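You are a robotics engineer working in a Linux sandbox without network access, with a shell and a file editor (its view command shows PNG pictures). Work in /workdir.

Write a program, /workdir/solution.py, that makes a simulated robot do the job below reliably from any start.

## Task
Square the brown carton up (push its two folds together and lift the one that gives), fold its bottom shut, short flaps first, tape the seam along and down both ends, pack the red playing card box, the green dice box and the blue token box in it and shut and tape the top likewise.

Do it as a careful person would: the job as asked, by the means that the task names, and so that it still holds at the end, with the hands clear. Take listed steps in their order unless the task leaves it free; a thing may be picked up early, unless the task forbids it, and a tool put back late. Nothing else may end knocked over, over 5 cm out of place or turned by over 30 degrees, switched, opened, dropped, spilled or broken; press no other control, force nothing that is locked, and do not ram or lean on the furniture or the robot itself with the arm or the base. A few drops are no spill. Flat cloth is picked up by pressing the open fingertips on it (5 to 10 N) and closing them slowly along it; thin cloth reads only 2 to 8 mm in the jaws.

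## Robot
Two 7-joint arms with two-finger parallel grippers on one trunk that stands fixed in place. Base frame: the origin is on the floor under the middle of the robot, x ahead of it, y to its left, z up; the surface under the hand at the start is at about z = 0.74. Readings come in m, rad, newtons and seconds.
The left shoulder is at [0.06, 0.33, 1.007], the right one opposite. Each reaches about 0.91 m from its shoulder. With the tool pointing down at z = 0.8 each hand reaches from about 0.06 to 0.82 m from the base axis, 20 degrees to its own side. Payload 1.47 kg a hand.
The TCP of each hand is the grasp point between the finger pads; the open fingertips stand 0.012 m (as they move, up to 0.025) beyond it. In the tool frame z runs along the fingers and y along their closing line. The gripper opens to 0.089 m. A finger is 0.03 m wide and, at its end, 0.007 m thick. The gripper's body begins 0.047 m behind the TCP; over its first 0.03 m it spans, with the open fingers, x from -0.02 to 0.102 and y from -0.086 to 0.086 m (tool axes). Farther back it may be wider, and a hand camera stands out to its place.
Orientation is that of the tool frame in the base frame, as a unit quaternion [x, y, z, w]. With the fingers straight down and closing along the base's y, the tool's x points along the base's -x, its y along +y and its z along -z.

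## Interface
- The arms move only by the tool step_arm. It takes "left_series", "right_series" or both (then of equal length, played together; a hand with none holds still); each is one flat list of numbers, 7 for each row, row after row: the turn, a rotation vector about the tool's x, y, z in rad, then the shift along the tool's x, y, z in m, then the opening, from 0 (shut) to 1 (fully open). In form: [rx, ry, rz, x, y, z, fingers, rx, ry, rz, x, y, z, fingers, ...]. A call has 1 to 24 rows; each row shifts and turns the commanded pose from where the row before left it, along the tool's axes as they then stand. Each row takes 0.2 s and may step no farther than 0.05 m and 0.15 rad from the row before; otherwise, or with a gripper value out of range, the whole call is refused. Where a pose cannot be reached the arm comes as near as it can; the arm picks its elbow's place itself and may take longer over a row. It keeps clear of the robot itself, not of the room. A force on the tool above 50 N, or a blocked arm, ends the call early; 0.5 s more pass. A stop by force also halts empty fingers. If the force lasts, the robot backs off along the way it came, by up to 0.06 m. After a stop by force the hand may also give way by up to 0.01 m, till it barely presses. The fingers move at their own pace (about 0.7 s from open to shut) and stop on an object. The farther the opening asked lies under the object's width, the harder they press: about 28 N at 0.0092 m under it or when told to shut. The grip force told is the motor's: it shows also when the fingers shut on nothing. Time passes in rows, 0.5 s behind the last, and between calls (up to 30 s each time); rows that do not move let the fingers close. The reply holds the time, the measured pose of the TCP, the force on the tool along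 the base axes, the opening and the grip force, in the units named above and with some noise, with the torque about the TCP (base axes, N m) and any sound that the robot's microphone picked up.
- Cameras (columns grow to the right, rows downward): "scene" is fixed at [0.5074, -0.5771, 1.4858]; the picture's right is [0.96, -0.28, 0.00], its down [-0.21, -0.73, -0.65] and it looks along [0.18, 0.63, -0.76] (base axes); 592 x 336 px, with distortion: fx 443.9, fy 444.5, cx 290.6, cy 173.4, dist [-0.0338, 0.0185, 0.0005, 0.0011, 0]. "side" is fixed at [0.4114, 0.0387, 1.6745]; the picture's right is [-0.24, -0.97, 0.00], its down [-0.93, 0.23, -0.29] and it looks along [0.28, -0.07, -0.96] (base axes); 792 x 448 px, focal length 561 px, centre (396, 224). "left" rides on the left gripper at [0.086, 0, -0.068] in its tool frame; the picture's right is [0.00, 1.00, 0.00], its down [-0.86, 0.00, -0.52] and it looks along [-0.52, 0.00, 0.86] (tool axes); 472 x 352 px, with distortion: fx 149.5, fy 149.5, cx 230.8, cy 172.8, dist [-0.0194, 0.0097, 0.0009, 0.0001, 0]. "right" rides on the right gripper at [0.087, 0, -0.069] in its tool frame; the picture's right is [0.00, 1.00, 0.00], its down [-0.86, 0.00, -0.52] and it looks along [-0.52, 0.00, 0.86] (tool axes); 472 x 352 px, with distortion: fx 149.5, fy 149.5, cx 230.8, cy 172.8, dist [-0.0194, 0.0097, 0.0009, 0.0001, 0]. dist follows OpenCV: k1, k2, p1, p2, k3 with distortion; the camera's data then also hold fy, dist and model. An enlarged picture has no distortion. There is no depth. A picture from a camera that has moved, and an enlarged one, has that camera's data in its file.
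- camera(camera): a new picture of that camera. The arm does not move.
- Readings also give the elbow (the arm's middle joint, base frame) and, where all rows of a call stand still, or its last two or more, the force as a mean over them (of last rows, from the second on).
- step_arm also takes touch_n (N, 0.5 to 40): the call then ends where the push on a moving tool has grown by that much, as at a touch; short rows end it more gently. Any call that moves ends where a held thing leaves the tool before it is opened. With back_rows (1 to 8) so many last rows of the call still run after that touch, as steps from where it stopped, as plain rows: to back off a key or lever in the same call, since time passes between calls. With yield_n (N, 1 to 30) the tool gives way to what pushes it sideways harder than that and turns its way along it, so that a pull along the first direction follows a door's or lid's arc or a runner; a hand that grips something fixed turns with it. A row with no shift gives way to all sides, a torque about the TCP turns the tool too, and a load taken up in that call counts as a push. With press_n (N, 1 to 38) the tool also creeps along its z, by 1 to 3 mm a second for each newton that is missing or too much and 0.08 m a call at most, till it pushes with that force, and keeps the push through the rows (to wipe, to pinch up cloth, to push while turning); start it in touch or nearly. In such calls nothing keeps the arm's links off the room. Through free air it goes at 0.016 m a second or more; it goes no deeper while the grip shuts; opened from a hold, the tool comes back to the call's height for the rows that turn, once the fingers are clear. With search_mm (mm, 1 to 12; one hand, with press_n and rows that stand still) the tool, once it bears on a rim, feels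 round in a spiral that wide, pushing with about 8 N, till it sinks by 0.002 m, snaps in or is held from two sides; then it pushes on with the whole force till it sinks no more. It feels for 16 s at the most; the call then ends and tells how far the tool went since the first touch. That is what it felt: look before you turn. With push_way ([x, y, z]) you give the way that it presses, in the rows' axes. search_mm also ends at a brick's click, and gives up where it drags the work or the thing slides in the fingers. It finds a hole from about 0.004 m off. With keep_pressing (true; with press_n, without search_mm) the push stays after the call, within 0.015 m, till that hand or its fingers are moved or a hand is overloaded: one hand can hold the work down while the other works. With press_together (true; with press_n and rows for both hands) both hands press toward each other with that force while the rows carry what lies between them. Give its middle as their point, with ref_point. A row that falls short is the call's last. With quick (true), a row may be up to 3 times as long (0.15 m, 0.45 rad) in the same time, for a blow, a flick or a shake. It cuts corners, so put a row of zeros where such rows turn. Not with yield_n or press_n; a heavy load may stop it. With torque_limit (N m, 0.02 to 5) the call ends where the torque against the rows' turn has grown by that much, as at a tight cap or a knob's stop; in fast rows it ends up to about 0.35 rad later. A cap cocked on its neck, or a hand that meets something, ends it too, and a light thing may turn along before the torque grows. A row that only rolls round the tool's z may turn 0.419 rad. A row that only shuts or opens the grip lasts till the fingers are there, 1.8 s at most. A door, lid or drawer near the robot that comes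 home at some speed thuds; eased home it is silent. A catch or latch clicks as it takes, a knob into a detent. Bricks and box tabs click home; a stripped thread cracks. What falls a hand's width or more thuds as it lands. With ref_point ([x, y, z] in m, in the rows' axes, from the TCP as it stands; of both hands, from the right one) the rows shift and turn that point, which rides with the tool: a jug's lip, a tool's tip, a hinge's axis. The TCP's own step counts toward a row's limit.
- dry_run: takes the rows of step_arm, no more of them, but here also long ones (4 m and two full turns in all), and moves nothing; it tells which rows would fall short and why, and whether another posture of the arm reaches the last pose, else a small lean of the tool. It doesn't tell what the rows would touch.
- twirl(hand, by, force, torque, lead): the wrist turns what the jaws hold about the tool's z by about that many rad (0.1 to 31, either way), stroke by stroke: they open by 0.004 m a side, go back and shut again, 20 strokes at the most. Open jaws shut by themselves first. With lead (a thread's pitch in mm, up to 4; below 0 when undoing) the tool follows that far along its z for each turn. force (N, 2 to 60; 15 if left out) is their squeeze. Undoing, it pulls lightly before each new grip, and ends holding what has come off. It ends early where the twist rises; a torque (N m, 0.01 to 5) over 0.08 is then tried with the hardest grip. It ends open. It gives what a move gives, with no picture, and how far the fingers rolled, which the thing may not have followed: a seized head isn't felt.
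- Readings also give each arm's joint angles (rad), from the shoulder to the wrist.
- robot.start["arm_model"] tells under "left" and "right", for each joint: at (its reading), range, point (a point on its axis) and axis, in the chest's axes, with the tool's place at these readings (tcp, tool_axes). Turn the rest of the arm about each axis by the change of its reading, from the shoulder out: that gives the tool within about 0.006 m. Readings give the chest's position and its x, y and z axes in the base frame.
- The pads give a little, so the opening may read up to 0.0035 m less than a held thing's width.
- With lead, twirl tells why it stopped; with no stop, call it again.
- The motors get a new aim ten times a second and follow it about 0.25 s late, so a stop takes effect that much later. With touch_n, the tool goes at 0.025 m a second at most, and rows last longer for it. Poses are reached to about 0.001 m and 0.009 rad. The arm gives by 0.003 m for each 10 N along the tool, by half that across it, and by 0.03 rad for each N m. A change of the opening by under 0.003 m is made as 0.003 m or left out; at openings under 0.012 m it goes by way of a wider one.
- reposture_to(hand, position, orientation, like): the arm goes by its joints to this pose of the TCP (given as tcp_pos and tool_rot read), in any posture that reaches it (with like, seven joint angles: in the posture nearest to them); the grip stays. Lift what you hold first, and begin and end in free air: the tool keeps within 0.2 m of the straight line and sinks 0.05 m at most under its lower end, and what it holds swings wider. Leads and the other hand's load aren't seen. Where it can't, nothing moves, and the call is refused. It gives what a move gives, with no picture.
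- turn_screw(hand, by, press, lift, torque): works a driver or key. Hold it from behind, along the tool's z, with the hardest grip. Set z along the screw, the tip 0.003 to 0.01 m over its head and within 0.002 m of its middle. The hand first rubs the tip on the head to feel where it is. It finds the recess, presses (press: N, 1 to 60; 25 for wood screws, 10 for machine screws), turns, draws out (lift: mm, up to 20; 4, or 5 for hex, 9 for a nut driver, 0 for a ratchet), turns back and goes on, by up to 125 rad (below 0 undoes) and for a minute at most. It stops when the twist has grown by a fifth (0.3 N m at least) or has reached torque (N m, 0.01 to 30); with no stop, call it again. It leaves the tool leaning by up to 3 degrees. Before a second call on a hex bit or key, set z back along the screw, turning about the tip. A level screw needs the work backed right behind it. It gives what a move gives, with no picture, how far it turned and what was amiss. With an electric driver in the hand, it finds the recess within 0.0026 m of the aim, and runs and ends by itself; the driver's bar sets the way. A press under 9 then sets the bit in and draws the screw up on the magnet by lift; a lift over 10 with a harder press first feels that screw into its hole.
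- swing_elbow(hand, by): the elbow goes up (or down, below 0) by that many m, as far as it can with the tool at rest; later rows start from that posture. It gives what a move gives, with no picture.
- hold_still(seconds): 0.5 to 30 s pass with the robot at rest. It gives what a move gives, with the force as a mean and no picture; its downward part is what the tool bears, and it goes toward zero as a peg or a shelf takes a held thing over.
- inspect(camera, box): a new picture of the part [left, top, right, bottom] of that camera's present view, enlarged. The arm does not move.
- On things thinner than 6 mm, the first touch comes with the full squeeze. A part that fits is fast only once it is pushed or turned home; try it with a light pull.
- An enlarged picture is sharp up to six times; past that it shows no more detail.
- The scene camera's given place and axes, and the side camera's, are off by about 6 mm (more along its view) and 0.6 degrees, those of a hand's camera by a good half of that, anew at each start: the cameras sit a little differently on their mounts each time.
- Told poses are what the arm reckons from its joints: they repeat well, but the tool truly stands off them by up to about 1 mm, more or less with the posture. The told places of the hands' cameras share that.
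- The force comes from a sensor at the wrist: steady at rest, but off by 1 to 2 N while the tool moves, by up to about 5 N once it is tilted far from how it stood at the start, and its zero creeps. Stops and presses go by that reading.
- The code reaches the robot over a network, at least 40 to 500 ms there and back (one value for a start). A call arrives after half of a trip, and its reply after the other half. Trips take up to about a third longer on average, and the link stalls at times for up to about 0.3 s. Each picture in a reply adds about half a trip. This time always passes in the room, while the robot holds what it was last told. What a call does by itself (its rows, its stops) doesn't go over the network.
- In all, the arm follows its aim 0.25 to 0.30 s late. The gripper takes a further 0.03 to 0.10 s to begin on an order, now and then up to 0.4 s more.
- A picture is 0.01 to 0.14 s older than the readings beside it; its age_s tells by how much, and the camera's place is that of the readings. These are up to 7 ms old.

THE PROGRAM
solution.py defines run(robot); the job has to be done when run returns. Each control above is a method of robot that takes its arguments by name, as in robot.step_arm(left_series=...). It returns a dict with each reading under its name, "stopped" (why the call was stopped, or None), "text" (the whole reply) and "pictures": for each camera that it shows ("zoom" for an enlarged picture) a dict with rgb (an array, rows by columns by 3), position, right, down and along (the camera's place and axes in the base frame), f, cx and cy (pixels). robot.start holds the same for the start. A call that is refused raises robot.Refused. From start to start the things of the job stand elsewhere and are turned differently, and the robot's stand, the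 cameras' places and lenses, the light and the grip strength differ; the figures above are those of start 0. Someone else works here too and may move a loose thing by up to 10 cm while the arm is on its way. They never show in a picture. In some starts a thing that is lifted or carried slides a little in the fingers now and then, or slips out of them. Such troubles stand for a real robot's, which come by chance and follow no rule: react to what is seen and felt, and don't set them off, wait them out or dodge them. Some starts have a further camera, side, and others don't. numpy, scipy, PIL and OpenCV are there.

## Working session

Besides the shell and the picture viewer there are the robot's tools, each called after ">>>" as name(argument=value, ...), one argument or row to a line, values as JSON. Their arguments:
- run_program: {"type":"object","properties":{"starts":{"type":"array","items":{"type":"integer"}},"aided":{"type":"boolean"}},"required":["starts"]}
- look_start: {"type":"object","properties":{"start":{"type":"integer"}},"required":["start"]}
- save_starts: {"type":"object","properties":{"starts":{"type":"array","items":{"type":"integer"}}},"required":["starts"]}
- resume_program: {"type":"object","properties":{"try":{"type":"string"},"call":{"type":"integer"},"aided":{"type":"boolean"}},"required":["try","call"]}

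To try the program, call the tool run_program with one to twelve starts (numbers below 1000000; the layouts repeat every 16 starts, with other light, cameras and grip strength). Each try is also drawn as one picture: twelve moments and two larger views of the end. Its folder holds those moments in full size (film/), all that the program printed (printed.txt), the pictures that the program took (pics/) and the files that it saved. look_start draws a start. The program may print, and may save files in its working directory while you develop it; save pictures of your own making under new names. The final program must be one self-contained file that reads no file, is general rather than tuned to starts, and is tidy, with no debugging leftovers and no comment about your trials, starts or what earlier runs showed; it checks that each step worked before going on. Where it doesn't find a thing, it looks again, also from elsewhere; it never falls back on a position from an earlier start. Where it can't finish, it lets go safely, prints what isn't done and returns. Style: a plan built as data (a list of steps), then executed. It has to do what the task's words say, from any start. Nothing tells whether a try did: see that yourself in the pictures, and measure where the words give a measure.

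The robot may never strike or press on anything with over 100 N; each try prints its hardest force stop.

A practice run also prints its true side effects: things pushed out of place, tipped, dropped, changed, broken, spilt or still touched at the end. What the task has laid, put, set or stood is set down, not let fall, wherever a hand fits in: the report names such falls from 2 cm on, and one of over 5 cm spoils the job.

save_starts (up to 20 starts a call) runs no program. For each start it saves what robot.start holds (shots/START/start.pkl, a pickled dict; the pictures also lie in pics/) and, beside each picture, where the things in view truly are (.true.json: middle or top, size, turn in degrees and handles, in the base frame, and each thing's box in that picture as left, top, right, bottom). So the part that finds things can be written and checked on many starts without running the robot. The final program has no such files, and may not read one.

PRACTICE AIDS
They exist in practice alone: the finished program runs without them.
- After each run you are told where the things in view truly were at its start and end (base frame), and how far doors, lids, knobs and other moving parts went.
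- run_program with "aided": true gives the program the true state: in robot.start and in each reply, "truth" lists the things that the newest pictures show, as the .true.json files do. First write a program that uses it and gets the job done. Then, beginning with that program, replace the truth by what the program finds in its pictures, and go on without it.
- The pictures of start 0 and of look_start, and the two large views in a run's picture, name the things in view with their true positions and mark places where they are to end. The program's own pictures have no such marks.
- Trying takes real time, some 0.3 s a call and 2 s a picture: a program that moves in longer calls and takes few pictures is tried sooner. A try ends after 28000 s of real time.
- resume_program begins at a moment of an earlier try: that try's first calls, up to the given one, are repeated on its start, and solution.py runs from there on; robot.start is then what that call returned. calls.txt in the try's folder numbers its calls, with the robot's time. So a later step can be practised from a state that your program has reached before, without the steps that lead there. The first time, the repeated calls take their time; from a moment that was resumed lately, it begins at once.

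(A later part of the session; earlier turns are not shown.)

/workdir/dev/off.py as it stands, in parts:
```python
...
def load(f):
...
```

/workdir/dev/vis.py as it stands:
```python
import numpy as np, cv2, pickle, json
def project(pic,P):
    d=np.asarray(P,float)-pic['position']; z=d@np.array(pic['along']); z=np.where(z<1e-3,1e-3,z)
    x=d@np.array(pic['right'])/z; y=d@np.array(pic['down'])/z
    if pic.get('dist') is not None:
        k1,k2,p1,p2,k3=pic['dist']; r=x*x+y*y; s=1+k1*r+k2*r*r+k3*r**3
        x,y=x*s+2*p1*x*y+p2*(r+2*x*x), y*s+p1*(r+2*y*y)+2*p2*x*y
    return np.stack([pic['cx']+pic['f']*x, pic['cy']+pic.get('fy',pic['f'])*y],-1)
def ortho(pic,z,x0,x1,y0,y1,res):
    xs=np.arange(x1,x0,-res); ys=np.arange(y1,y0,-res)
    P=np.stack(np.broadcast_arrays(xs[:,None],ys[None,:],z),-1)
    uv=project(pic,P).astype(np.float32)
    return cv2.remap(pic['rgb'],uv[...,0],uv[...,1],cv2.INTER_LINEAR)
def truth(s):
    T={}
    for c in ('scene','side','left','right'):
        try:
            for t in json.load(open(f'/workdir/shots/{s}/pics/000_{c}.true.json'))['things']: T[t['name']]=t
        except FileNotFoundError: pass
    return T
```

View /workdir/m.png

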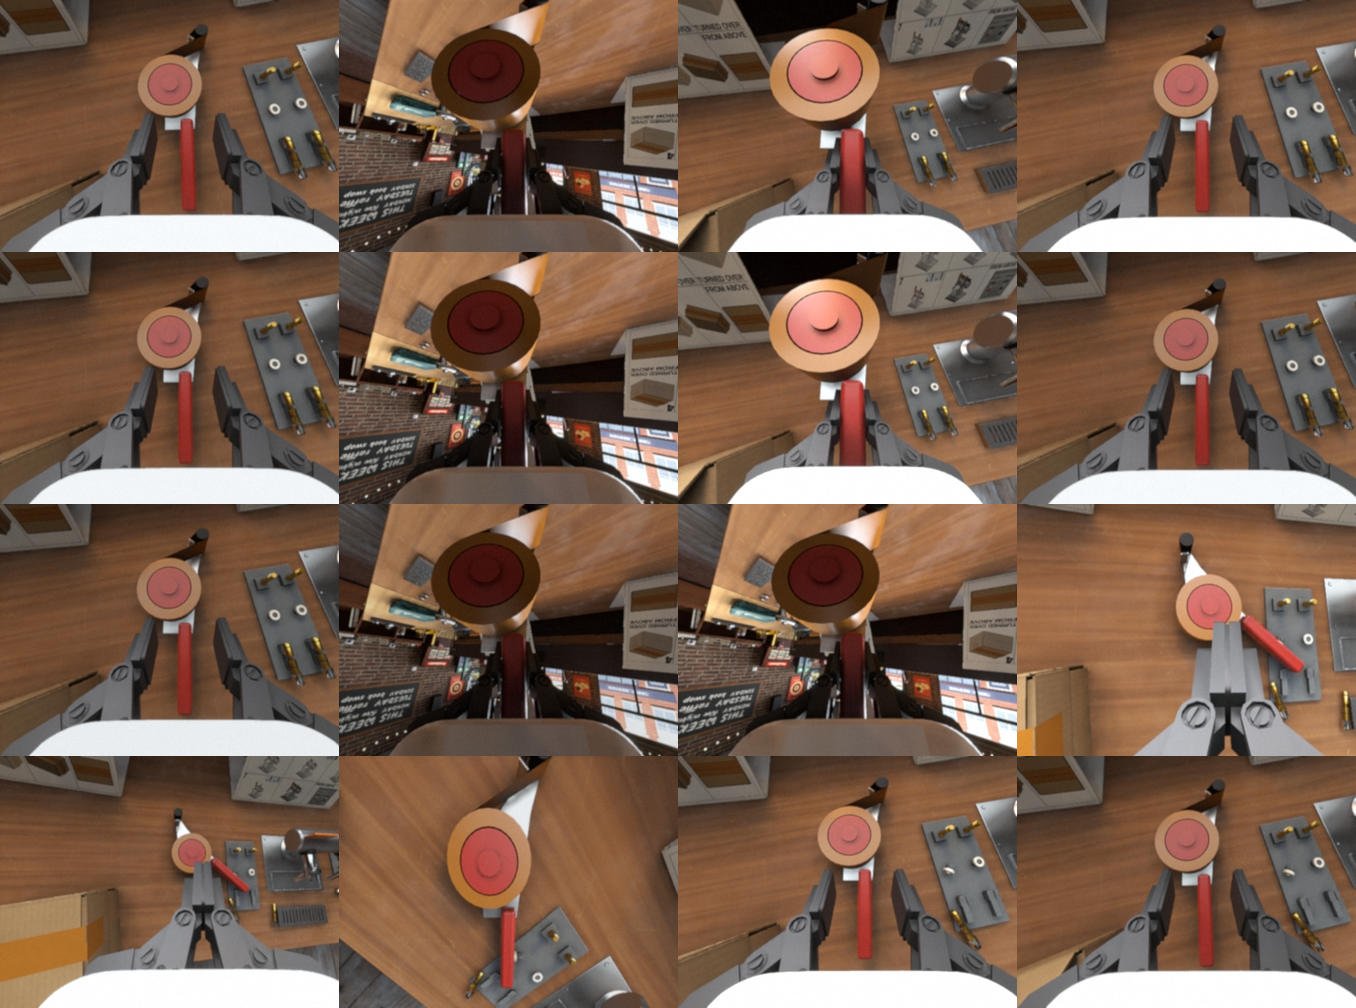

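```bash
cd /workdir/runs; for r in 079_start90 080_start90 081_start90; do echo == $r; cat $r/printed.txt | cut -c1-900; cut -c1-260 $r/log.txt | head -20; done; cat ../dev/gunheld.py; cat ../dev/pics.py
```

```text
== 079_start90
Traceback (most recent call last):
  File "solution.py", line 2306, in run
    r=rig.call('camera',camera='right'); T=fresh(1).get('red tape gun'); p=rig.measured('right')
  File "solution.py", line 2206, in _call2
    log('t%.0f'%r['t'],_where(),*['%s F%s w%.1f/%.0f e%.1f sw%.0f q%s'%(h[0].upper(),np.round(s.force(h),1),1e3*s.width(h),r[h+'_grasp_force'],1e3*np.linalg.norm(s.measured(h).pos-s.aim[h].pos),s.arms[h].swivel(s.joints(h)),np.round(s.joints(h)[4:],1)) for h in hs],('TEXT '+' | '.join(extra)[:260]) if extra else '')
                ~^^^^^
KeyError: 't'
1 t218  R F[-0.3  0.2 -4.4] w22.1/28 e0.6 sw54 q[-0.7  0.2 -0.7] 
== 080_start90
3 [ 0.54 -0.64  0.05] F [ 0  0 -4] w22.1 [1 1 1]
6 [ 0.54 -0.64  0.07] F [ 0  0 -4] w22.1 [1 1 1]
9 [ 0.54 -0.64  0.08] F [ 0  0 -4] w22.1 [1 1 1]
12 [ 0.54 -0.63  0.09] F [ 0  0 -4] w22.1 [0 1 1]
15 [ 0.53 -0.62  0.12] F [ 0  0 -4] w22.1 [0 1 1]
18 [ 0.52 -0.6   0.15] F [ 0  0 -4] w22.1 [1 1 1]
21 [ 0.51 -0.59  0.17] F [ 0  1 -4] w22.1 [0 1 1]
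24 [ 0.51 -0.57  0.19] F [ 0  0 -4] w22.1 [1 0 1]
27 [ 0.5  -0.56  0.21] F [ 0  0 -4] w22.1 [0 0 0]
30 [ 0.49 -0.54  0.24] F [ 0  0 -4] w22.1 [ 0 -1  1]
33 [ 0.48 -0.53  0.26] F [ 0  1 -4] w22.1 [0 0 0]
36 [ 0.48 -0.52  0.27] F [ 0  0 -4] w22.1 [0 0 0]
1 t218  R F[-0.3  0.2 -4.4] w22.1/28 e0.5 sw54 q[-0.7  0.2 -0.7] 
3 t220  R F[ 0.1  0.4 -4.1] w22.1/28 e1.0 sw54 q[-0.7  0.2 -0.7] 
5 t221  R F[ 0.1  0.1 -4.3] w22.1/28 e1.4 sw54 q[-0.7  0.2 -0.7] 
7 t222  R F[-0.1  0.4 -4. ] w22.1/28 e1.2 sw52 q[-0.8  0.2 -0.8] 
9 t223  R F[-0.1  0.4 -4.1] w22.1/28 e0.9 sw44 q[-0.9  0.1 -0.8] 
11 t225  R F[-0.1  0.3 -4.4] w22.1/28 e1.6 sw36 q[-1.  -0.  -0.9] 
13 t226  R F[ 0.   0.9 -4.2] w22.1/28 e1.1 sw27 q[-1.2 -0.1 -1. ] 
15 t227  R F[-0.1  0.3 -4.3] w22.1/28 e1.5 sw19 q[-1.3 -0.1 -1. ] 
17 t228  R F[ 0.1  0.3 -4.2] w22.1/28 e1.2 sw21 q[-1.4  0.1 -1.2] 
19 t230  R F[ 0.5  0.3 -4.1] w22.1/28 e1.2 sw28 q[-1.4  0.4 -1.5] 
21 t231  R F[ 0.   1.  -4.1] w22.1/28 e1.4 sw29 q[-1.4  0.6 -1.8] 
23 t232  R F[ 0.  0. -4.] w22.1/28 e1.2 sw29 q[-1.3  0.7 -1.9] 
== 081_start90
0 the tape gun is not between the fingers stopped in row 24 (right hand): the held thing left the tool; the commanded pose is now the measured one
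1 t219  R F[ 0.3  0.2 -4.1] w22.1/28 e1.0 sw54 q[-0.7  0.2 -0.7] 
2 t225  R F[-0.2  0.2  0.4] w0.0/21 e1.7 sw30 q[-1.4  0.6 -1.8] TEXT stopped in row 24 (right hand): the held thing left the tool; the commanded pose is now the measured one
"""re-run in_hand on the gun pictures of final builds"""
from off import *
import json,glob,time
def pic(f):
    j=json.load(open(f[:-4]+'.json')); j['rgb']=cv2.imread(f)[...,::-1].copy(); return j
def cases(pattern):
    for d in sorted(glob.glob('/workdir/runs/'+pattern)):
        s=pic(d+'/pics/000_right.png'); R0=np.diag([-1.,1,-1]); M=R0.T@np.column_stack([s['right'],s['down'],s['along']])
        for f in sorted(glob.glob(d+'/pics/*zoom.png')):
            j=json.load(open(f[:-4]+'.json'))
            R=np.column_stack([j['right'],j['down'],j['along']])@M.T; p=np.array(j['position'])-R@np.array([.087,0,-.069])
            tilt=np.degrees(np.arccos(-R[2,2]))
            if j['f']<165 and int(f[-12:-9])>120 and p[1]<-.25 and tilt>33 and p[2]<1.05: yield f,Pose(p,R,0.)
def bench_for(f,pose):
    b=object.__new__(Bench); b.tipped={}; b.rig=type('R',(),{})(); b.rig.holding={'right':'gun'}; b.rig.lost=set(); b.rig.measured=lambda h:pose
    v=View.of(pic(f)); v.in_the_way=hand_blocks(pose.opened(.25))[1:]; b.rig.picture=lambda *a:v
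    return b,v
if __name__=='__main__':
    last=[None]; _r=Outline.refine
    def r(s,*a,**k): last[0]=_r(s,*a,**k); return last[0]
    Outline.refine=r
    for pat in sys.argv[1:]:
        row={}
        for f,pose in cases(pat):
            b,v=bench_for(f,pose)
            with suppress(Failure): b.in_hand('right',GUN_GRASP)
            q=last[0]; row.setdefault(f.split('/')[-3],[]).append('%s %.2f x%+.0f d%+.0f'%(f[-12:-9],q.support,1e3*q.place.x,q.angles[0]))
        for k,v in row.items(): print(k,' | '.join(v))
"""views from the pictures of final-build runs (hand pose rebuilt from the camera data)"""
from off import *
import json
def pic(f):
    j=json.load(open(f[:-4]+'.json')); j['rgb']=cv2.imread(f)[...,::-1].copy(); return j
def zooms(d): return sorted(glob.glob('/workdir/runs/'+d+'/pics/*zoom.png'))
def hview(f,hand,grip=1.):
    s=pic(f[:-12]+'000_%s.png'%hand); M=np.diag([-1.,1,-1])@np.column_stack([s['right'],s['down'],s['along']]); j=pic(f)
    R=np.column_stack([j['right'],j['down'],j['along']])@M.T; v=View.of(j)
    v.pose=Pose(np.array(j['position'])-R@np.array([.0865,0,-.0685]),R,grip); v.hand=hand; v.in_the_way=hand_blocks(v.pose)[1:]; return v
def pair(fs):
    vs=[hview(f,h) for f,h in zip(fs,HANDS)]; w=vs[0].in_the_way+vs[1].in_the_way
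    for v in vs: v.in_the_way=w
    return vs
def dirs(*pats): return [d.split('/')[-1] for p in pats for d in sorted(glob.glob('/workdir/runs/'+p))]
```

```bash
cd /workdir/runs; grep -h "take_gun>seize_handle>seize\|take_gun>seize " */log.txt | awk '{print $(NF-6), $(NF-5)}' | head -0; for f in */log.txt; do l=$(grep -m1 "take_gun>seize_handle>seize" $f | grep -o "w[0-9.]*/[0-9]*"); n=$(grep -c "TROUBLE.*gun is not between" $f); m=$(grep -c "TROUBLE.*box is not between" $f); [ -n "$l" ] && echo "$f $l gunfalls=$n boxfalls=$m"; done
```

```text
063_start10/log.txt w22.0/25 gunfalls=0 boxfalls=0
065_start26/log.txt w21.9/28 gunfalls=0 boxfalls=2
065_start27/log.txt w21.9/27 gunfalls=0 boxfalls=0
065_start29/log.txt w22.1/24 gunfalls=0 boxfalls=0
065_start31/log.txt w22.1/25 gunfalls=0 boxfalls=0
065_start34/log.txt w22.0/28 gunfalls=0 boxfalls=0
065_start39/log.txt w22.1/28 gunfalls=0 boxfalls=0
076_start39/log.txt w48.8/0 gunfalls=0 boxfalls=0
077_start34/log.txt w48.8/0 gunfalls=0 boxfalls=0
```

```bash
cd /workdir/dev
cat off.py | head -60; cat layouts.py | head -40; python - <<'E'
import pickle
L=pickle.load(open('/workdir/dev/layouts.pkl','rb'))
for k,v in (L.items() if isinstance(L,dict) else enumerate(L)): print(k,{a:tuple(round(float(x),2) for x in b) for a,b in v.items() if a in('front','leaflet','gun')})
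E
```

```text
"""offline helpers: from off import *"""
import glob,pickle,time,sys
exec(''.join(open(f).read() for f in sorted(glob.glob('/workdir/src/*.py'))))
exec(open('/workdir/dev/truth.py').read())
_h=open('/workdir/dev/harness.py').read(); exec(_h[_h.index('def rich'):_h.index('def fresh')])
np.set_printoptions(precision=4, suppress=True, linewidth=170)
def load(f):
    d=rich(pickle.load(open(f,'rb')))
    if 'bench' in d:
        b=Bench(object.__new__(Rig)); b.__dict__.update(d['bench']); b.rig.lost=set(); d['bench']=b; return d
    V=[]
    for v in d['views']:
        w=View(v['rgb'],v['position'],v['axes'],v['focal'],v['centre']-0.5,hand_blocks(Pose(*v['pose']))[1:])
        w.pose=Pose(*v['pose']); w.hand=v.get('hand'); V.append(w)
    d['views']=V; return d
def shots(pat): return sorted(glob.glob('/workdir/runs/'+pat+'.pkl'))
def tplace(T,k):
    if k=='flat':
        if 'brown carton' in T: k='brown carton'
        else:
            p=Place(*T['inside']['top'][:2],T['inside']['yaw']); return p.shifted(0,0.0395)
    k=NAMES.get(k,k)
    return Place(*T[k]['centre'][:2],T[k]['yaw'])
def draw(view,o=None,place=None,angles=None,k=1,col=(0,255,255)):
    im=cv2.resize(np.ascontiguousarray(view.rgb[...,::-1]).astype(np.uint8),None,fx=k,fy=k,interpolation=cv2.INTER_CUBIC)
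    if o is not None:
        B,P,_=o.placed(place,o.angles if angles is None else angles)
        for p in view.project(P[view.shows(P,B)]): cv2.circle(im,tuple(int(x) for x in np.round(((p+0.5)*k-0.5)*16)),16,col,-1,cv2.LINE_AA,4)
    return im
def mont(ims,cols=2,out='/workdir/m.png'):
    h=max(i.shape[0] for i in ims); w=max(i.shape[1] for i in ims); R=(len(ims)+cols-1)//cols; M=np.zeros((h*R,w*cols,3),np.uint8)
    for n,i in enumerate(ims): M[n//cols*h:n//cols*h+i.shape[0],n%cols*w:n%cols*w+i.shape[1]]=i
    cv2.imwrite(out,M)
def show_fit(d,k=1,fit=None):
    b=d['bench']; f=fit or d['fit']; a=b.angles.copy(); a[list(d['args'][2])]=f.angles
    o=Outline(lambda:carton_blocks(b.stance,a[0],a[1:],b.lower))
    return [draw(v,o,f.place,k=k) for v in d['views']]
cv2.setNumThreads(1)
import sys; sys.path.insert(0,'/workdir/dev')
from vis import *
res=0.0028; x0,x1,y0,y1=0.15,1.05,-0.85,0.35
tiles=[]
for s in range(int(sys.argv[1]),int(sys.argv[2])):
    st=pickle.load(open(f'/workdir/shots/{s}/start.pkl','rb'))
    im=ortho(st['pictures']['scene'],0.745,x0,x1,y0,y1,res)
    p=st['pictures']['right']; o=ortho(p,0.745,x0,x1,y0,y1,res)
    m=im.sum(-1)==0; im[m]=o[m]
    im=np.ascontiguousarray(im[...,::-1])
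    f=lambda x,y:(int((y1-y)/res),int((x1-x)/res))
    for x in np.arange(0.2,1.01,0.1):
        for y in np.arange(-0.8,0.31,0.1): cv2.circle(im,f(x,y),1,(255,255,0),-1)
    cv2.circle(im,f(0.5,0),4,(0,0,255),1)
    cv2.putText(im,str(s),(5,20),0,0.7,(0,255,0),2); tiles.append(im)
cv2.imwrite('/workdir/m.png',np.vstack([np.hstack(tiles[i:i+4]) for i in range(0,len(tiles),4)]))
13 {'front': (0.24, -0.26, -4.0), 'leaflet': (0.71, -0.31, 0.0), 'gun': (0.48, -0.53, 15.0)}
0 {'front': (0.42, -0.23, 6.0), 'leaflet': (0.83, -0.03, 16.0), 'gun': (0.67, -0.45, 30.0)}
1 {'front': (0.32, -0.24, 6.0), 'leaflet': (0.72, -0.17, 18.0), 'gun': (0.6, -0.49, 10.0)}
2 {'front': (0.4, -0.21, 14.0), 'leaflet': (0.86, -0.02, 10.0), 'gun': (0.74, -0.38, 20.0)}
3 {'front': (0.29, -0.28, -14.0), 'leaflet': (0.75, -0.31, -14.0), 'gun': (0.51, -0.68, -8.0)}
4 {'front': (0.34, -0.25, 2.0), 'leaflet': (0.73, -0.3, 4.0), 'gun': (0.54, -0.43, 11.0)}
5 {'front': (0.34, -0.29, -14.0), 'leaflet': (0.7, -0.58, -16.0), 'gun': (0.49, -0.65, 1.0)}
6 {'front': (0.26, -0.26, -6.0), 'leaflet': (0.74, -0.31, -4.0), 'gun': (0.53, -0.63, 13.0)}
7 {'front': (0.27, -0.29, -12.0), 'leaflet': (0.68, -0.53, -10.0), 'gun': (0.4, -0.65, 0.0)}
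8 {'front': (0.37, -0.28, -10.0), 'leaflet': (0.82, -0.33, -12.0), 'gun': (0.59, -0.63, 350.0)}
9 {'front': (0.4, -0.23, 4.0), 'leaflet': (0.82, -0.02, 6.0), 'gun': (0.72, -0.46, -10.0)}
10 {'front': (0.34, -0.27, -8.0), 'leaflet': (0.81, -0.34, -8.0), 'gun': (0.6, -0.6, 10.0)}
11 {'front': (0.32, -0.27, -10.0), 'leaflet': (0.81, -0.33, -8.0), 'gun': (0.56, -0.55, 350.0)}
12 {'front': (0.35, -0.23, 8.0), 'leaflet': (0.8, -0.01, 4.0), 'gun': (0.66, -0.41, 0.0)}
14 {'front': (0.3, -0.26, -4.0), 'leaflet': (0.77, -0.22, -8.0), 'gun': (0.57, -0.52, 350.0)}
15 {'front': (0.41, -0.24, 2.0), 'leaflet': (0.85, -0.1, -8.0), 'gun': (0.64, -0.44, 340.0)}
```

```bash
cd /workdir; cat src/h_room.py; cat src/b_shapes.py
```

```text
# ---------------------------------------------------------------------------- choosing where to work

def cheapest(cost, start, reach, turn):
    """The place of least cost around a start, on ever finer grids."""
    for share in (1, 0.3, 0.1):
        steps = np.linspace(-share, share, 7)
        start = min((Place(start.x + x * reach, start.y + y * reach, start.yaw + yaw * turn)
                     for x in steps for y in steps for yaw in (steps[::2] if turn else [0])), key=cost)
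    return start


def strain(rig, pairs):
    """The cost of poses that stretch the arms or fold them tight."""
    stretches = np.array([rig.arms[hand].stretch(pose) for pair in pairs for hand, pose in pair.items()])
    return lacking(FULL_STRETCH - stretches, 0.03, 0.012) + lacking(stretches, 0.2, 0.015)


def crowding(bench, footprint, wanted, box_cost=np.inf):
    """The cost, as a function of its place, of bringing a footprint of blocks near the things on the table."""
    things = [(edge_points(bench.blocks(name), 0.012), *((0.01, box_cost) if name in BOXES else (0.005, np.inf)))
              for name, place in bench.places.items() if name != "carton" and not bench.floor(name, place)]
    return lambda place: sum(min(lacking(clearance(place.local(points), footprint), wanted, weight), most)
                             for points, weight, most in things)


def overhang(bench, points, wanted):
    """The cost of points that are not well on the table."""
    depth, left, _ = bench.front.local(points).T
    return lacking(depth, wanted, 0.008) + lacking(bench.leftmost - left, 0.0, 0.01)


def handy_yaw(rig, place):
    """The carton's heading that suits the right wrist when it tapes, and keeps it clear of the left arm."""
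    return 0.68 * yaw_of(place.at() - rig.arms["right"].shoulder) - 88


def squaring_cost(bench):
    """The cost, as a function of the flat carton's place, of squaring it there."""
    room = crowding(bench, [Block(np.array([-0.017, 0, 0]), (0.187, 0.116, 0.06)), Block(0.005 * X, (0.21, 0.02, 0.06))], 0.02)

    def cost(flat):
        base = flat.shifted(-WIDTH / 2)
        pairs = [on_folds(base, 0, -0.017), {"right": on_folds(base, 135, 0)["right"]}, clamping(base, FLANK, 0, (0.02, 0.04), 0)]
        return (room(flat) + strain(bench.rig, pairs) + ((flat.yaw + 90) / 15) ** 2 + ((flat.x - 0.5) / 0.08) ** 2
                + overhang(bench, flat.world([(-0.17, -0.05, 0), (0.17, -0.05, 0)]), 0.04))
    return cost


WORK_ROOM = [Block(np.zeros(3), (END + 0.02, 0.125, 0.06)), Block(0.1 * Z, (0.2, 0.1, 0.04)), Block(0.2 * Z, (0.3, 0.16, 0.1))]


def work_place(bench, box_cost=np.inf):
    """Where the standing carton is best folded, taped and packed."""
    room = crowding(bench, WORK_ROOM, 0.025, box_cost)

    def cost(place):
        pairs = [{"left": on_lid(place, "on flaps", *SIDE_HOLD, 0, 0.02)}, clamping(place, 0.14, 90, (0.015, 0.032), 0.02),
                 on_long_flaps(place, "on flaps", 0, 0.02, 0.1), on_short_flaps(place, "on flaps", 150)]
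        return (room(place) + strain(bench.rig, pairs) + ((place.yaw - handy_yaw(bench.rig, place)) / 3) ** 2
                + ((place.x - 0.48) / 0.04) ** 2 + ((place.y + 0.19) / 0.1) ** 2 + lacking(place.y, -0.27, 0.015)
                + overhang(bench, place.world([(-END, -FLANK, 0), (END, -FLANK, 0)]), 0.03)
                + lacking(bench.leftmost - bench.front.local(place.at(-END))[1], 0.13, 0.015))
    return cheapest(cost, Place(0.5, -0.2, -78), 0.18, 18)


def sliding_route(bench, goal):
    """Places that take the flat carton toward a goal, round the other things, as far as one stroke can turn it."""
    room, start = crowding(bench, [Block(np.zeros(3), (0.172, 0.117, 0.06))], 0.025), bench.carton
    reach = min(1.0, 45 / max(abs(wrap(goal.yaw - start.yaw)), 1))

    def detour(direct):
        return cheapest(lambda place: room(place) + (place.distance(direct) / 0.04) ** 2
                        + overhang(bench, place.world([(-0.07, 0, 0), (0.07, 0, 0)]), 0.04), direct, 0.09, 0)
    return [start] + [goal if share == 1 else detour(start.toward(goal, share)) for share in np.linspace(0, reach, 6)[1:]]


def sliding_spots(bench, route):
    """Where along the flat carton the left and the right hand best press to take it along a route."""
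    def cost(spots):
        pairs = [on_flat(bench.rig, place, spots, 0) for place in route]
        apart = []
        for pair, (hand, other) in itertools.product(pairs, (HANDS, HANDS[::-1])):
            arm = Place(*pair[hand].pos[:2], yaw_of(pair[hand].pos - bench.rig.arms[hand].shoulder))
            ahead, aside, _ = arm.local(pair[other].pos)
            apart.append(max(ahead, SIDE[hand] * aside))
        return (strain(bench.rig, pairs) + lacking(apart, 0.15, 0.01) + lacking(np.ptp(spots), 0.22, 0.02)
                + (sum(spots) / 0.1) ** 2 + overhang(bench, [place.at(along) for place in route for along in spots], 0.03))
    return min(itertools.permutations(np.linspace(-0.15, 0.15, 11), 2), key=cost)


# ---------------------------------------------------------------------------- the things

BOARD = 0.0035                    # the carton: its board's thickness,
LENGTH, WIDTH = 0.2, 0.14         # its inside,
LONG_HINGE, SHORT_HINGE = 0.0455, 0.041  # the flaps' hinges above its middle,
FLAP = 0.071                      # and the flaps' length
END, FLANK = LENGTH / 2 + BOARD, WIDTH / 2 + BOARD  # its outer faces from its middle
LID = LONG_HINGE + BOARD / 2
MIDDLE = {"lying": FLANK, "on flaps": LONG_HINGE + FLAP, "upright": LID}  # the height of its middle in each stance

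BOXES = {"red": (0.058, 0.089, 0.020), "green": (0.052, 0.055, 0.036), "blue": (0.055, 0.070, 0.032)}
# Where across the carton each box goes. They are stacked in the middle, so that the short flaps can dip past them.
SEATS = {"red": 0.0, "green": -0.0395, "blue": 0.032}
TITLES = {"carton": "carton", "gun": "tape gun", "tail": "tape gun's handle",
          "red": "red playing card box", "green": "green dice box", "blue": "blue token box"}

GUN_MIDDLE = 0.029                # the gun as it lies, its nose toward +x
GUN_HANDLE = np.array([-0.089, -0.0165, GUN_MIDDLE])
GUN_ROLL = np.array([0.036, 0.010, GUN_MIDDLE])
GUN_ROLLER = np.array([0.1415, -0.0505, GUN_MIDDLE])
ROLLER_RADIUS = 0.012


class Block(NamedTuple):
    """A cuboid. Where rings are given, it shows these circles (radius, height) in place of its edges."""
    centre: np.ndarray
    half: tuple
    axes: np.ndarray = np.eye(3)
    rings: tuple = None

    def placed(self, rot, shift):
        return self._replace(centre=rot @ self.centre + shift, axes=rot @ self.axes)

    def outline(self, spacing):
        """Points on the edges and the edges' directions, in the block's own axes."""
        points, tangents = [], []
        for radius, height in self.rings or ():
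            for angle in np.arange(0, 360, np.degrees(spacing / radius)):
                points.append(radius * heading(angle) + height * Z)
                tangents.append(heading(angle + 90))
        for axis in range(3 if self.rings is None else 0):
            count = int(2 * self.half[axis] / spacing)
            for share, one, other in itertools.product((np.arange(count) + 0.5) / max(count, 1), (-1, 1), (-1, 1)):
                points.append(np.roll([2 * share - 1, one, other], axis) * self.half)
                tangents.append(np.eye(3)[axis])
        return np.reshape(points, (-1, 3)), np.reshape(tangents, (-1, 3))

    def gap(self, points):
        """How far points are outside the block; below zero inside."""
        beyond = np.abs((points - self.centre) @ self.axes) - self.half
        return np.linalg.norm(np.maximum(beyond, 0), axis=-1) + np.minimum(beyond.max(-1), 0)

    def hides(self, points, eye):
        """Which points lie behind or in the block, as seen from an eye."""
        start = (points - self.centre) @ self.axes
        ray = (eye - points) @ self.axes + 1e-9
        half = np.array(self.half) - 0.0004
        near, far = (-half - start) / ray, (half - start) / ray
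        return np.maximum(np.minimum(near, far).max(-1), 0) < np.minimum(np.maximum(near, far).min(-1), 1)


def stood(blocks, place):
    return [block.placed(place.axes, place.at()) for block in blocks]


def carton_blocks(stance, square=90.0, upper=(0, 0, 0, 0), lower=0):
    """The four walls, the upper flaps and the lower ones, each in the order near, right, far, left."""
    slant = WIDTH * heading(square)
    corners = np.array([0 * X, LENGTH * X, LENGTH * X + slant, slant]) - (LENGTH * X + slant) / 2
    walls, flaps = [], {1: [], -1: []}
    for index, (start, end) in enumerate(zip(corners, np.roll(corners, -1, 0))):
        along, half = unit(end - start), np.linalg.norm(end - start) / 2
        out, hinge = np.cross(along, Z), (LONG_HINGE, SHORT_HINGE)[index % 2]
        middle = (start + end + out * BOARD) / 2
        walls.append(Block(middle, (half, BOARD / 2, hinge), np.column_stack([along, out, Z])))
        for way, fold in ((1, upper[index]), (-1, lower)):
            reach = way * Z * cos(fold) - out * sin(fold)
            flaps[way].append(Block(middle + way * hinge * Z + reach * FLAP / 2, (half - 0.003, BOARD / 2, FLAP / 2),
                                    np.column_stack([along, np.cross(along, reach), reach])))
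    blocks = walls + flaps[1] + flaps[-1]
    if stance == "lying":
        return [block.placed(np.column_stack([X, Z, -Y]), (slant[1] / 2 + BOARD) * Z) for block in blocks]
    return [block.placed(np.eye(3), MIDDLE[stance] * Z) for block in blocks]


def tape_blocks(stance):
    return [Block((MIDDLE[stance] + LID - 0.03) * Z, (END + 0.0005, 0.024, 0.0305))]


def box_size(colour, tipped):
    return BOXES[colour][::-1] if tipped else BOXES[colour]


def box_blocks(size, floor):
    return [Block((floor + size[2] / 2) * Z, tuple(np.array(size) / 2))]


def gun_blocks(tipped=False):
    """The handle, the roll and the roller; if the gun lies on its wrong side, also the plate that then hides half of the roll."""
    blocks = [Block(GUN_HANDLE, (0.064, 0.0102, 0.013)),
              Block(GUN_ROLL, (0.042, 0.042, 0.024), rings=((0.054, 0.024), (0.036, 0.024))),
              Block(GUN_ROLLER, (0.009, 0.009, 0.025), rings=((ROLLER_RADIUS, 0.025),))]
    plate = Block(np.array([0.031, 0.012, 0.056]), (0.068, 0.032, 0.002), rings=())
    return [block._replace(centre=block.centre * (1, -1, 1)) for block in blocks] + [plate] if tipped else blocks


def leaflet_blocks():
    """The leaning leaflet behind the work, from the middle of its foot."""
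    return [Block(np.array([0.065, 0, 0.13]), (0.01, 0.215, 0.145), turn_matrix(np.radians(23) * Y)),
            Block(np.array([0.14, 0, 0.1]), (0.06, 0.215, 0.1))]


def hand_blocks(pose):
    """The room that a hand takes: its camera, its body, the wrist, and the fingers with their knuckles."""
    spread, tip = pose.grip * FULL_OPENING / 2, tip_length(pose.grip)
    parts = [((0.089, 0, -0.085), (0.014, 0.013, 0.017)), ((0, 0, -0.098), (0.031, 0.05, 0.052)),
             ((-0.045, 0, -0.102), (0.012, 0.03, 0.019)), ((0, 0, -0.22), (0.038, 0.038, 0.07))]
    for side in (-1, 1):
        parts += [((0, side * (spread + 0.0063), tip - 0.025), (0.0158, 0.007, 0.026)),
                  ((0, side * (spread + 0.014), tip - 0.053), (0.018, 0.016, 0.009)),
                  ((0, side * (spread + 0.019), tip - 0.078), (0.02, 0.025, 0.018))]
    return [Block(np.array(centre), half).placed(pose.rot, pose.pos) for centre, half in parts]


def edge_points(blocks, spacing=0.005):
    return np.concatenate([block.centre + block.outline(spacing)[0] @ block.axes.T for block in blocks])


@lru_cache
def hand_points(grip):
    return edge_points(hand_blocks(Pose(np.zeros(3), np.eye(3), grip)))


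def clearance(points, blocks):
    return min((block.gap(points).min() for block in blocks), default=1.0)


def hand_room(pose, blocks):
    return clearance(hand_points(round(pose.grip, 2)) @ pose.rot.T + pose.pos, blocks)
```

```bash
cd /workdir/dev; cat fake.py | head -90; cat all.sh; grep -n "def ortho" -A14 vis.py
```

```text
"""kinematic dry run: python fake.py layouts [v] [stop=n]"""
from off import *
import traceback
L=pickle.load(open('/workdir/dev/layouts.pkl','rb'))
START=pickle.load(open('/workdir/shots/9/start.pkl','rb'))
WEIGHT=np.ones(7); LOGS=[]; VERB='v' in sys.argv
class Fake:
    class Refused(Exception): pass
    def __init__(s):
        s.start=START; s.rep=[]; s.arms={h:Arm(h,START['arm_model'][h],np.array(START['chest position'])) for h in HANDS}
        s.q={h:np.array(START[h+'_joint angles']) for h in HANDS}; s.g=dict(left=1,right=1); s.t=0
        s.cmd={h:s.arms[h].forward(s.q[h])[:2] for h in HANDS}; s.start=dict(START,**s.reply())
    def reply(s,text=''):
        r=dict(t=s.t,text=text,stopped=None)
        for h in HANDS:
            p,R=s.arms[h].forward(s.q[h])[:2]
            r.update({h+'_tcp_pos':p,h+'_tool_rot':Rotation.from_matrix(R).as_quat(),h+'_wrist_force':np.zeros(3),h+'_gripper_width':s.g[h]*FULL_OPENING,h+'_joint angles':s.q[h]})
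        return r
    def where(s): return '>'.join([f.name for f in traceback.extract_stack() if f.filename=='<string>' and f.name not in('play','move','call','shift','grip','perform','<lambda>')])
    def note(s,h):
        a=s.arms[h]; q=s.q[h]; p,R,P,_=a.forward(q)
        LOGS.append(dict(w=s.w,h=h,q=q,sw=a.swivel(q),P=P,pose=Pose(p,R,s.g[h]),room=np.minimum(q-a.limits[:,0],a.limits[:,1]-q)))
        if s.check: s.check(LOGS[-1])
    check=None
    def step_arm(s,**a):
        rows={h:np.reshape(a[h+'_series'],(-1,7)) for h in HANDS if h+'_series' in a}; s.w=s.where()
        for i in range(len(next(iter(rows.values())))):
            s.t+=.2
            for h,r in rows.items():
                p,R=s.cmd[h]; p,R=s.cmd[h]=p+R@r[i,3:6],R@turn_matrix(r[i,:3]); s.g[h]+=np.clip(r[i,6]-s.g[h],-.28,.28); arm=s.arms[h]; q=s.q[h]
                for k in range(25):
                    pos,rot,P,A=arm.forward(q); e=np.r_[p-pos,turn_vector(R@rot.T)]
                    if np.linalg.norm(e)<2e-4: break
                    J=np.vstack([np.cross(A,pos-P).T,A.T])*WEIGHT; dq=WEIGHT*(J.T@np.linalg.solve(J@J.T+1e-4*np.eye(6),e))
                    q=np.clip(q+dq*min(1,.1/abs(dq).max()),arm.limits[:,0],arm.limits[:,1])
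                s.q[h]=q; s.note(h)
                if np.linalg.norm(e)>.004:
                    print('   SHORT',s.w,h,np.round(q,1)); s.cmd[h]=(pos,rot); return s.reply('out of reach')
        s.t+=.7; s.say(rows); return s.reply()
    def say(s,hs):
        if VERB: print(s.w,*['%s sw%.0f %s'%(h[0],s.arms[h].swivel(s.q[h]),np.round(s.q[h],1)) for h in hs])
    def reposture_to(s,hand,position,orientation,like):
        s.w=s.where(); q0=s.q[hand]; s.rep.append(s.w.split('>')[0][:6]+hand[0].upper())
        for k in np.linspace(0,1,9)[1:]: s.q[hand]=q0+k*(np.array(like)-q0); s.note(hand)
        s.cmd[hand]=s.arms[hand].forward(s.q[hand])[:2]; s.t+=3; s.say([hand]); return s.reply()
def layout(n):
    l=L[n]; b=Bench(Rig(Fake())); b.front=Place(*l['front']); b.places={k:Place(*l[k]) for k in('leaflet','gun','carton',*BOXES)}
    b.places['carton']=b.carton._replace(yaw=wrap(b.carton.yaw+90)-90); b.leftmost=max(b.front.local(b.places[k].at())[1] for k in BOXES); return b
Bench.sight_carton=lambda s,*a,**k:s.doubts.clear() or True; Bench.sight=lambda *a,**k:True; Rig.picture=lambda *a,**k:None
def _bear(s,poses_at,gap,*a): s.move(**poses_at(max(np.max(gap),-.004))); return np.broadcast_to(gap,len(poses_at(0)))
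Rig.bear=_bear; Rig.check_holds=lambda s:None; Rig.width=lambda s,h:.022
import off; off.seam_is_taped=lambda b:True; off.print=print
Bench.in_hand=lambda s,hand,g: Pose((TABLE*Z-g.pos)@g.rot,g.rot.T,s.rig.aim[hand].grip)
class Loud(list):
    def __contains__(s,x): return True
def _force(s,hand):
    f=sys._getframe(1)
    if f.f_code.co_name=='roll_along': l=f.f_locals; return 6.5*(Z*cos(l['facing'])+l['place'].along*sin(l['facing']))
    return np.zeros(3)
Rig.force=_force
def segd(a,b,c,d):
    A=np.linspace(a,b,8);B=np.linspace(c,d,8); return np.linalg.norm(A[:,None]-B,axis=-1).min()
def dry(n,stop=99):
    b=layout(n); b.rig.sounds=Loud(); b.rig.reading.update(left_grasp_force=20,right_grasp_force=20); last={}; worst={}; T=[b.rig.robot.t]
    def flag(k,e,v,lim):
        if v<lim: worst[k]=min(worst.get(k,(9e9,)),(v,e['w'].split('>')[-1][:6]+e['h'][0].upper()))
    def check(e):
        h=e['h']; last[h]=e; P=e['P']; o=last.get(HANDS[h=='left'])
        flag('J%d'%(e['room'].argmin()+1),e,e['room'].min(),.12); flag('sw-',e,e['sw'],-35); flag('sw+',e,-e['sw'],-100)
        arm=np.concatenate([np.linspace(P[3],P[5],6),np.linspace(P[5],e['pose'].pos-.15*e['pose'].rot[:,2],4)])
        flag('armz',e,arm[:,2].min()-TABLE,.12); flag('mast',e,np.linalg.norm(arm[:,:2]-(-.1,0),axis=1).min(),.2)
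        e['L']=b.rig.arms[h].links(e['q']); flag('armleaf',e,clearance(e['L'],b.blocks('leaflet'))-LINK_RADIUS,.015); flag('armcarton',e,clearance(e['L'],b.blocks('carton'))-LINK_RADIUS,.012)
        pts=hand_points(round(float(e['pose'].grip),1))[::5]@e['pose'].rot.T+e['pose'].pos
        if b.rig.holding[h]=='gun':
            g=on_gun(Place(0,0,0)); gp=(edge_points(stood(gun_blocks(),Place(0,0,0)),.02)-g.pos)@g.rot@e['pose'].rot.T+e['pose'].pos; pts=np.r_[pts,gp]
            if 'repost' in e['w']: flag('guncarton',e,clearance(gp,b.blocks('carton')),.04); flag('gunlow',e,gp[:,2].min()-TABLE,.05)
        e['pts']=pts
        for k in b.places:
            if k in b.packed or k==b.rig.holding[h] or k=='gun' and 'gun' in e['w'] or k in cur.arguments or 'slide_box' in e['w'] and k in BOXES: continue
            if k=='gun' and 'seize' in e['w']: continue
            if k=='carton' and not any(w in e['w'] for w in('repost','approach','stand_by','gun')) or k=='carton' and 'rise' in e['w']: continue
            flag(k,e,clearance(pts,b.blocks(k)),.008 if k!='carton' else .003)
        if o:
            flag('hands',e,min(clearance(pts,hand_blocks(o['pose'])),clearance(o['pts'],hand_blocks(e['pose']))),.008)
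            flag('arms',e,np.linalg.norm(e['L'][:,None]-o['L'],axis=-1).min()-2*LINK_RADIUS,.02)
    next(b.overviews()); b.rig.robot.check=check; out=[]
    for i,cur in list(enumerate(PLAN))[2:stop]:
        try: cur.action(b,*cur.arguments)
        except Failure as e: out.append('%d FAIL %s'%(i,e)); b.rig.holding=dict.fromkeys(HANDS); stop=0
        if i==4: worst.pop('armcarton',0)
export OMP_NUM_THREADS=1; cd /workdir/dev; python fake.py 0 1 2 3 4 5 6 7 $@ > /tmp/a.txt 2>&1 & python fake.py 8 9 10 11 12 13 14 15 $@ > /tmp/b.txt 2>&1; wait; cat /tmp/a.txt /tmp/b.txt | cut -c1-330
9:def ortho(pic,z,x0,x1,y0,y1,res):
10-    xs=np.arange(x1,x0,-res); ys=np.arange(y1,y0,-res)
11-    P=np.stack(np.broadcast_arrays(xs[:,None],ys[None,:],z),-1)
12-    uv=project(pic,P).astype(np.float32)
13-    return cv2.remap(pic['rgb'],uv[...,0],uv[...,1],cv2.INTER_LINEAR)
14-def truth(s):
15-    T={}
16-    for c in ('scene','side','left','right'):
17-        try:
18-            for t in json.load(open(f'/workdir/shots/{s}/pics/000_{c}.true.json'))['things']: T[t['name']]=t
19-        except FileNotFoundError: pass
20-    return T
```

```bash
cd /workdir; sed -n 20,288p src/a_base.py
```

```text
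X, Y, Z = np.eye(3)
HANDS = ("left", "right")
SIDE = {"left": -1, "right": 1}  # the end of the carton, along its length, that each hand works at
TABLE = 0.74
FREE_AIR = 0.34  # from this height over the table on, a hand may swing freely,
GUN_HANG = 0.15  # and this much higher with the tape gun
FULL_OPENING = 0.0888
FULL_STRETCH = 0.63
LINK_RADIUS = 0.046


class Failure(Exception):
    """A step did not work."""


# ---------------------------------------------------------------------------- geometry

def unit(v):
    return np.asarray(v, float) / np.linalg.norm(v)


def cos(degrees):
    return np.cos(np.radians(degrees))


def sin(degrees):
    return np.sin(np.radians(degrees))


def heading(yaw):
    return np.array([cos(yaw), sin(yaw), 0.0])


def yaw_of(v):
    return np.degrees(np.arctan2(v[1], v[0]))


def wrap(angle, period=360.0):
    return (angle + period / 2) % period - period / 2


def lacking(value, needed, unit_of_cost):
    """The cost of values that fall short of what is needed."""
    return np.sum((np.maximum(needed - np.asarray(value), 0) / unit_of_cost) ** 2)


def turn_vector(rot):
    return Rotation.from_matrix(rot).as_rotvec()


def turn_matrix(vector):
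    return Rotation.from_rotvec(vector).as_matrix()


def tool_axes(z, x):
    """The tool's orientation with its fingers along z and its camera side toward x."""
    z = unit(z)
    x = unit(x - z * (x @ z))
    return np.column_stack([x, np.cross(z, x), z])


def leaning(toward, tilt, camera=None):
    """Fingers down, the wrist tilted toward a level direction; the camera on that side unless given."""
    return tool_axes(-Z * cos(tilt) - toward * sin(tilt), toward if camera is None else camera)


class Pose(NamedTuple):
    """An aim for one hand: the TCP, the tool's axes and the opening from 0 to 1."""
    pos: np.ndarray
    rot: np.ndarray
    grip: float

    def moved(self, shift):
        return self._replace(pos=self.pos + shift)

    def opened(self, grip):
        return self._replace(grip=grip)


class Place(NamedTuple):
    """Where a thing stands on the table."""
    x: float
    y: float
    yaw: float

    @property
    def along(self):
        return heading(self.yaw)

    @property
    def across(self):
        return heading(self.yaw + 90)

    @property
    def axes(self):
        return np.column_stack([self.along, self.across, Z])

    def at(self, along=0.0, across=0.0, height=0.0):
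        return np.array([self.x, self.y, TABLE + height]) + along * self.along + across * self.across

    def world(self, points):
        return np.asarray(points, float) @ self.axes.T + self.at()

    def local(self, points):
        return (np.asarray(points, float) - self.at()) @ self.axes

    def shifted(self, along=0.0, across=0.0, turn=0.0):
        return Place(*self.at(along, across)[:2], self.yaw + turn)

    def toward(self, other, share):
        return Place(*(np.array(self) + share * np.array([other.x - self.x, other.y - self.y, wrap(other.yaw - self.yaw)])))

    def distance(self, other):
        return np.hypot(self.x - other.x, self.y - other.y)


def subdivided(starts, ways, step, turn):
    """For each hand, the poses from its start through its way, in short rows that keep the hands in time."""
    paths = {hand: [starts[hand]] for hand in ways}
    for goals in zip(*ways.values()):
        legs = [(path, path[-1], goal.pos - path[-1].pos, turn_vector(path[-1].rot.T @ goal.rot), goal.grip)
                for path, goal in zip(paths.values(), goals)]
        count = int(np.ceil(max(max(np.linalg.norm(shift) / step, np.linalg.norm(twist) / turn, 1.0)
                                for _, _, shift, twist, _ in legs) - 1e-6))
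        for path, start, shift, twist, grip in legs:
            path += [Pose(start.pos + shift * share, start.rot @ turn_matrix(twist * share), grip)
                     for share in np.arange(1, count + 1) / count]
    return {hand: path[1:] for hand, path in paths.items()}


def tip_length(grip):
    """How far the fingertips stand beyond the TCP."""
    return 0.0245 - 0.0122 * grip ** 2


def touching(point, normal, rot, grip, gap=0.0):
    """The pose in which the fingertips meet a surface at a point, or stand off it by a gap."""
    corners = np.array([(x, side * (grip * FULL_OPENING / 2 + y), tip_length(grip) - back)
                        for x in (-0.015, 0.015) for side in (-1, 1)
                        for y, back in ((0.0, 0.0), (0.006, 0.0), (0.0125, 0.009))]) @ rot.T
    height = corners @ normal
    weight = np.exp((height.min() - height) / 0.002)
    contact = weight @ corners / weight.sum()
    return Pose(point - contact + normal * (contact @ normal - height.min() + gap), rot, grip)


# ---------------------------------------------------------------------------- the arms

EASY_ANGLES = np.array([(-2.5, -1.7, -2.5, 0.25, -1.8, -0.6, -2.8), (2.5, 1.7, 2.5, 2.85, 1.8, 2.7, 2.8)])


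class Arm:
    """Kinematics of one arm, used to choose its posture and to tell what it can reach."""

    def __init__(self, hand, model, chest):
        self.hand = hand
        self.rest = np.array(model["at"])
        self.limits = np.array(model["range"])
        self.points = np.array(model["point"]) + chest
        self.axes = np.array([unit(axis) for axis in model["axis"]])
        self.tcp = np.array(model["tcp"]) + chest
        self.rot = Rotation.from_matrix(np.array(model["tool_axes"]).T).as_matrix()
        self.shoulder = self.points[1]

    def forward(self, joints):
        """The TCP, the tool's axes, and a point on each joint's axis with its direction."""
        turns = turn_matrix(self.axes * (joints - self.rest)[:, None])
        rot, shift, points, axes = np.eye(3), np.zeros(3), [], []
        for point, axis, turn in zip(self.points, self.axes, turns):
            points.append(rot @ point + shift)
            axes.append(rot @ axis)
            shift = shift + rot @ (point - turn @ point)
            rot = rot @ turn
        return rot @ self.tcp + shift, rot @ self.rot, np.array(points), np.array(axes)

    def links(self, joints):
        """The middles of balls of LINK_RADIUS that enclose the elbow, the forearm and the wrist."""
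        _, rot, points, axes = self.forward(joints)
        return np.array([points[3], points[6], points[6] - 0.1 * rot[:, 2],
                         *(points[5] + SIDE[self.hand] * (aside * axes[5] - back * axes[4]) for back, aside in (
                             (0.28, 0), (0.22, 0), (0.16, 0), (0.1, -0.02), (0.05, -0.04), (0, -0.04), (0, 0), (0, 0.04)))])

    def swivel(self, joints):
        """How far the elbow is swung outward from straight up."""
        points = self.forward(joints)[2]
        line = unit(points[4] - self.shoulder)
        up = unit(Z - line * line[2])
        elbow = points[3] - self.shoulder
        return np.degrees(np.arctan2(SIDE[self.hand] * elbow @ np.cross(line, up), elbow @ up))

    def stretch(self, pose):
        """How far the wrist is from the shoulder in a pose."""
        line = (pose.pos - self.shoulder) @ pose.rot
        return np.hypot(np.hypot(line[0], line[1]) - 0.076, line[2] - 0.247)

    def twist(self, pose):
        """How far the camera is turned outward from straight ahead of the arm; the wrist can do from -180 to 160."""
        return wrap(SIDE[self.hand] * (yaw_of(pose.pos - self.shoulder) - yaw_of(np.cross(Z, pose.rot[:, 1]))) + 12) - 12

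    def way_round(self, start, goal):
        """Poses from one with the fingers downward to another, turning the way round that the wrist allows."""
        turn = np.radians(wrap(yaw_of(goal.pos - self.shoulder) - yaw_of(start.pos - self.shoulder))
                          - SIDE[self.hand] * (self.twist(goal) - self.twist(start))) * Z
        lean = turn_vector((turn_matrix(turn) @ start.rot).T @ goal.rot)
        return [self.within_reach(Pose(start.pos + share * (goal.pos - start.pos),
                                       turn_matrix(share * turn) @ start.rot @ turn_matrix(share * lean), goal.grip))
                for share in (0.2, 0.4, 0.6, 0.8)] + [goal]

    def within_reach(self, pose):
        """The pose, drawn level toward the shoulder as far as need be."""
        for _ in range(40):
            if self.stretch(pose) < FULL_STRETCH - 0.015:
                break
            pose = pose.moved(0.01 * unit((self.shoulder - pose.pos) * (1, 1, 0)))
        return pose

    def lifted(self, pose, height):
        """The pose at no less than a height over the table, and within reach."""
        return self.within_reach(pose.moved(max(TABLE + height - pose.pos[2], 0) * Z))

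    def postures(self, pose, swivel):
        """The sets of joint angles that give a pose with the elbow swung out by an angle."""
        bearing = np.radians(yaw_of(pose.pos - 0.247 * pose.rot[:, 2] - self.shoulder))
        side, found = SIDE[self.hand], []
        for wrist in (1.0, -1.0):
            joints = np.array([bearing + 0.8 * side, -0.3, -0.8 * side, 2.0, 0.0, wrist, 0.0])
            left_over = self.forward(joints)[1].T @ pose.rot
            joints[6] = np.arctan2(left_over[1, 0] - left_over[0, 1], left_over[0, 0] + left_over[1, 1])
            joints = self.solve(joints, pose, swivel)
            if joints is not None:
                twin = np.r_[joints[:3] * (1, -1, 1) + (np.pi, 0, np.pi), joints[3:]]
                found += [each for each in wrap(np.array([joints, twin]), 2 * np.pi) if self.room(each).min() > 0.02]
        return found

    def solve(self, joints, pose, swivel=None):
        """The nearest joint angles for a pose, within their limits unless a swivel is asked for; None if there are none."""
        for _ in range(40):
            pos, rot, points, axes = self.forward(joints)
            error = np.r_[pose.pos - pos, 0.3 * turn_vector(pose.rot @ rot.T)]
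            jacobian = np.vstack([np.cross(axes, pos - points).T, 0.3 * axes.T])
            if swivel is not None:
                swung = self.swivel(joints)
                error = np.r_[error, 0.1 * np.radians(swivel - swung)]
                swing = [np.radians(self.swivel(joints + 1e-4 * joint) - swung) * 1e3 for joint in np.eye(7)[:4]]
                jacobian = np.vstack([jacobian, swing + [0.0] * 3])
            if np.linalg.norm(error) < 5e-4:
                return joints
            change = jacobian.T @ np.linalg.solve(jacobian @ jacobian.T + 1e-4 * np.eye(len(error)), error)
            joints = joints + change * min(1.0, 0.3 / np.abs(change).max())
            if swivel is None:
                joints = np.clip(joints, *self.limits.T)
        return None

    def room(self, joints):
        return np.minimum(joints - self.limits[:, 0], self.limits[:, 1] - joints)

    def effort(self, joints, path, elbow, obstacles):
        """The cost of a path from a posture: for joints that near their stops or race, an elbow astray, and near misses."""
        track = [joints]
        for pose in path:
            track.append(self.solve(track[-1], pose))
            if track[-1] is None:
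                return np.inf
        swivels = [self.swivel(each) for each in track]
        links = np.concatenate([self.links(each) for each in track])
        return (lacking([np.min(track, 0) - EASY_ANGLES[0], EASY_ANGLES[1] - np.max(track, 0)], 0, 0.12)
                + lacking([min(swivels) - elbow[0], elbow[1] - max(swivels)], 0, 12)
                + lacking(0.5, np.abs(np.diff(track, axis=0)).max(), 0.2)
                + lacking(clearance(links, obstacles) - LINK_RADIUS, 0.03, 0.006))
```

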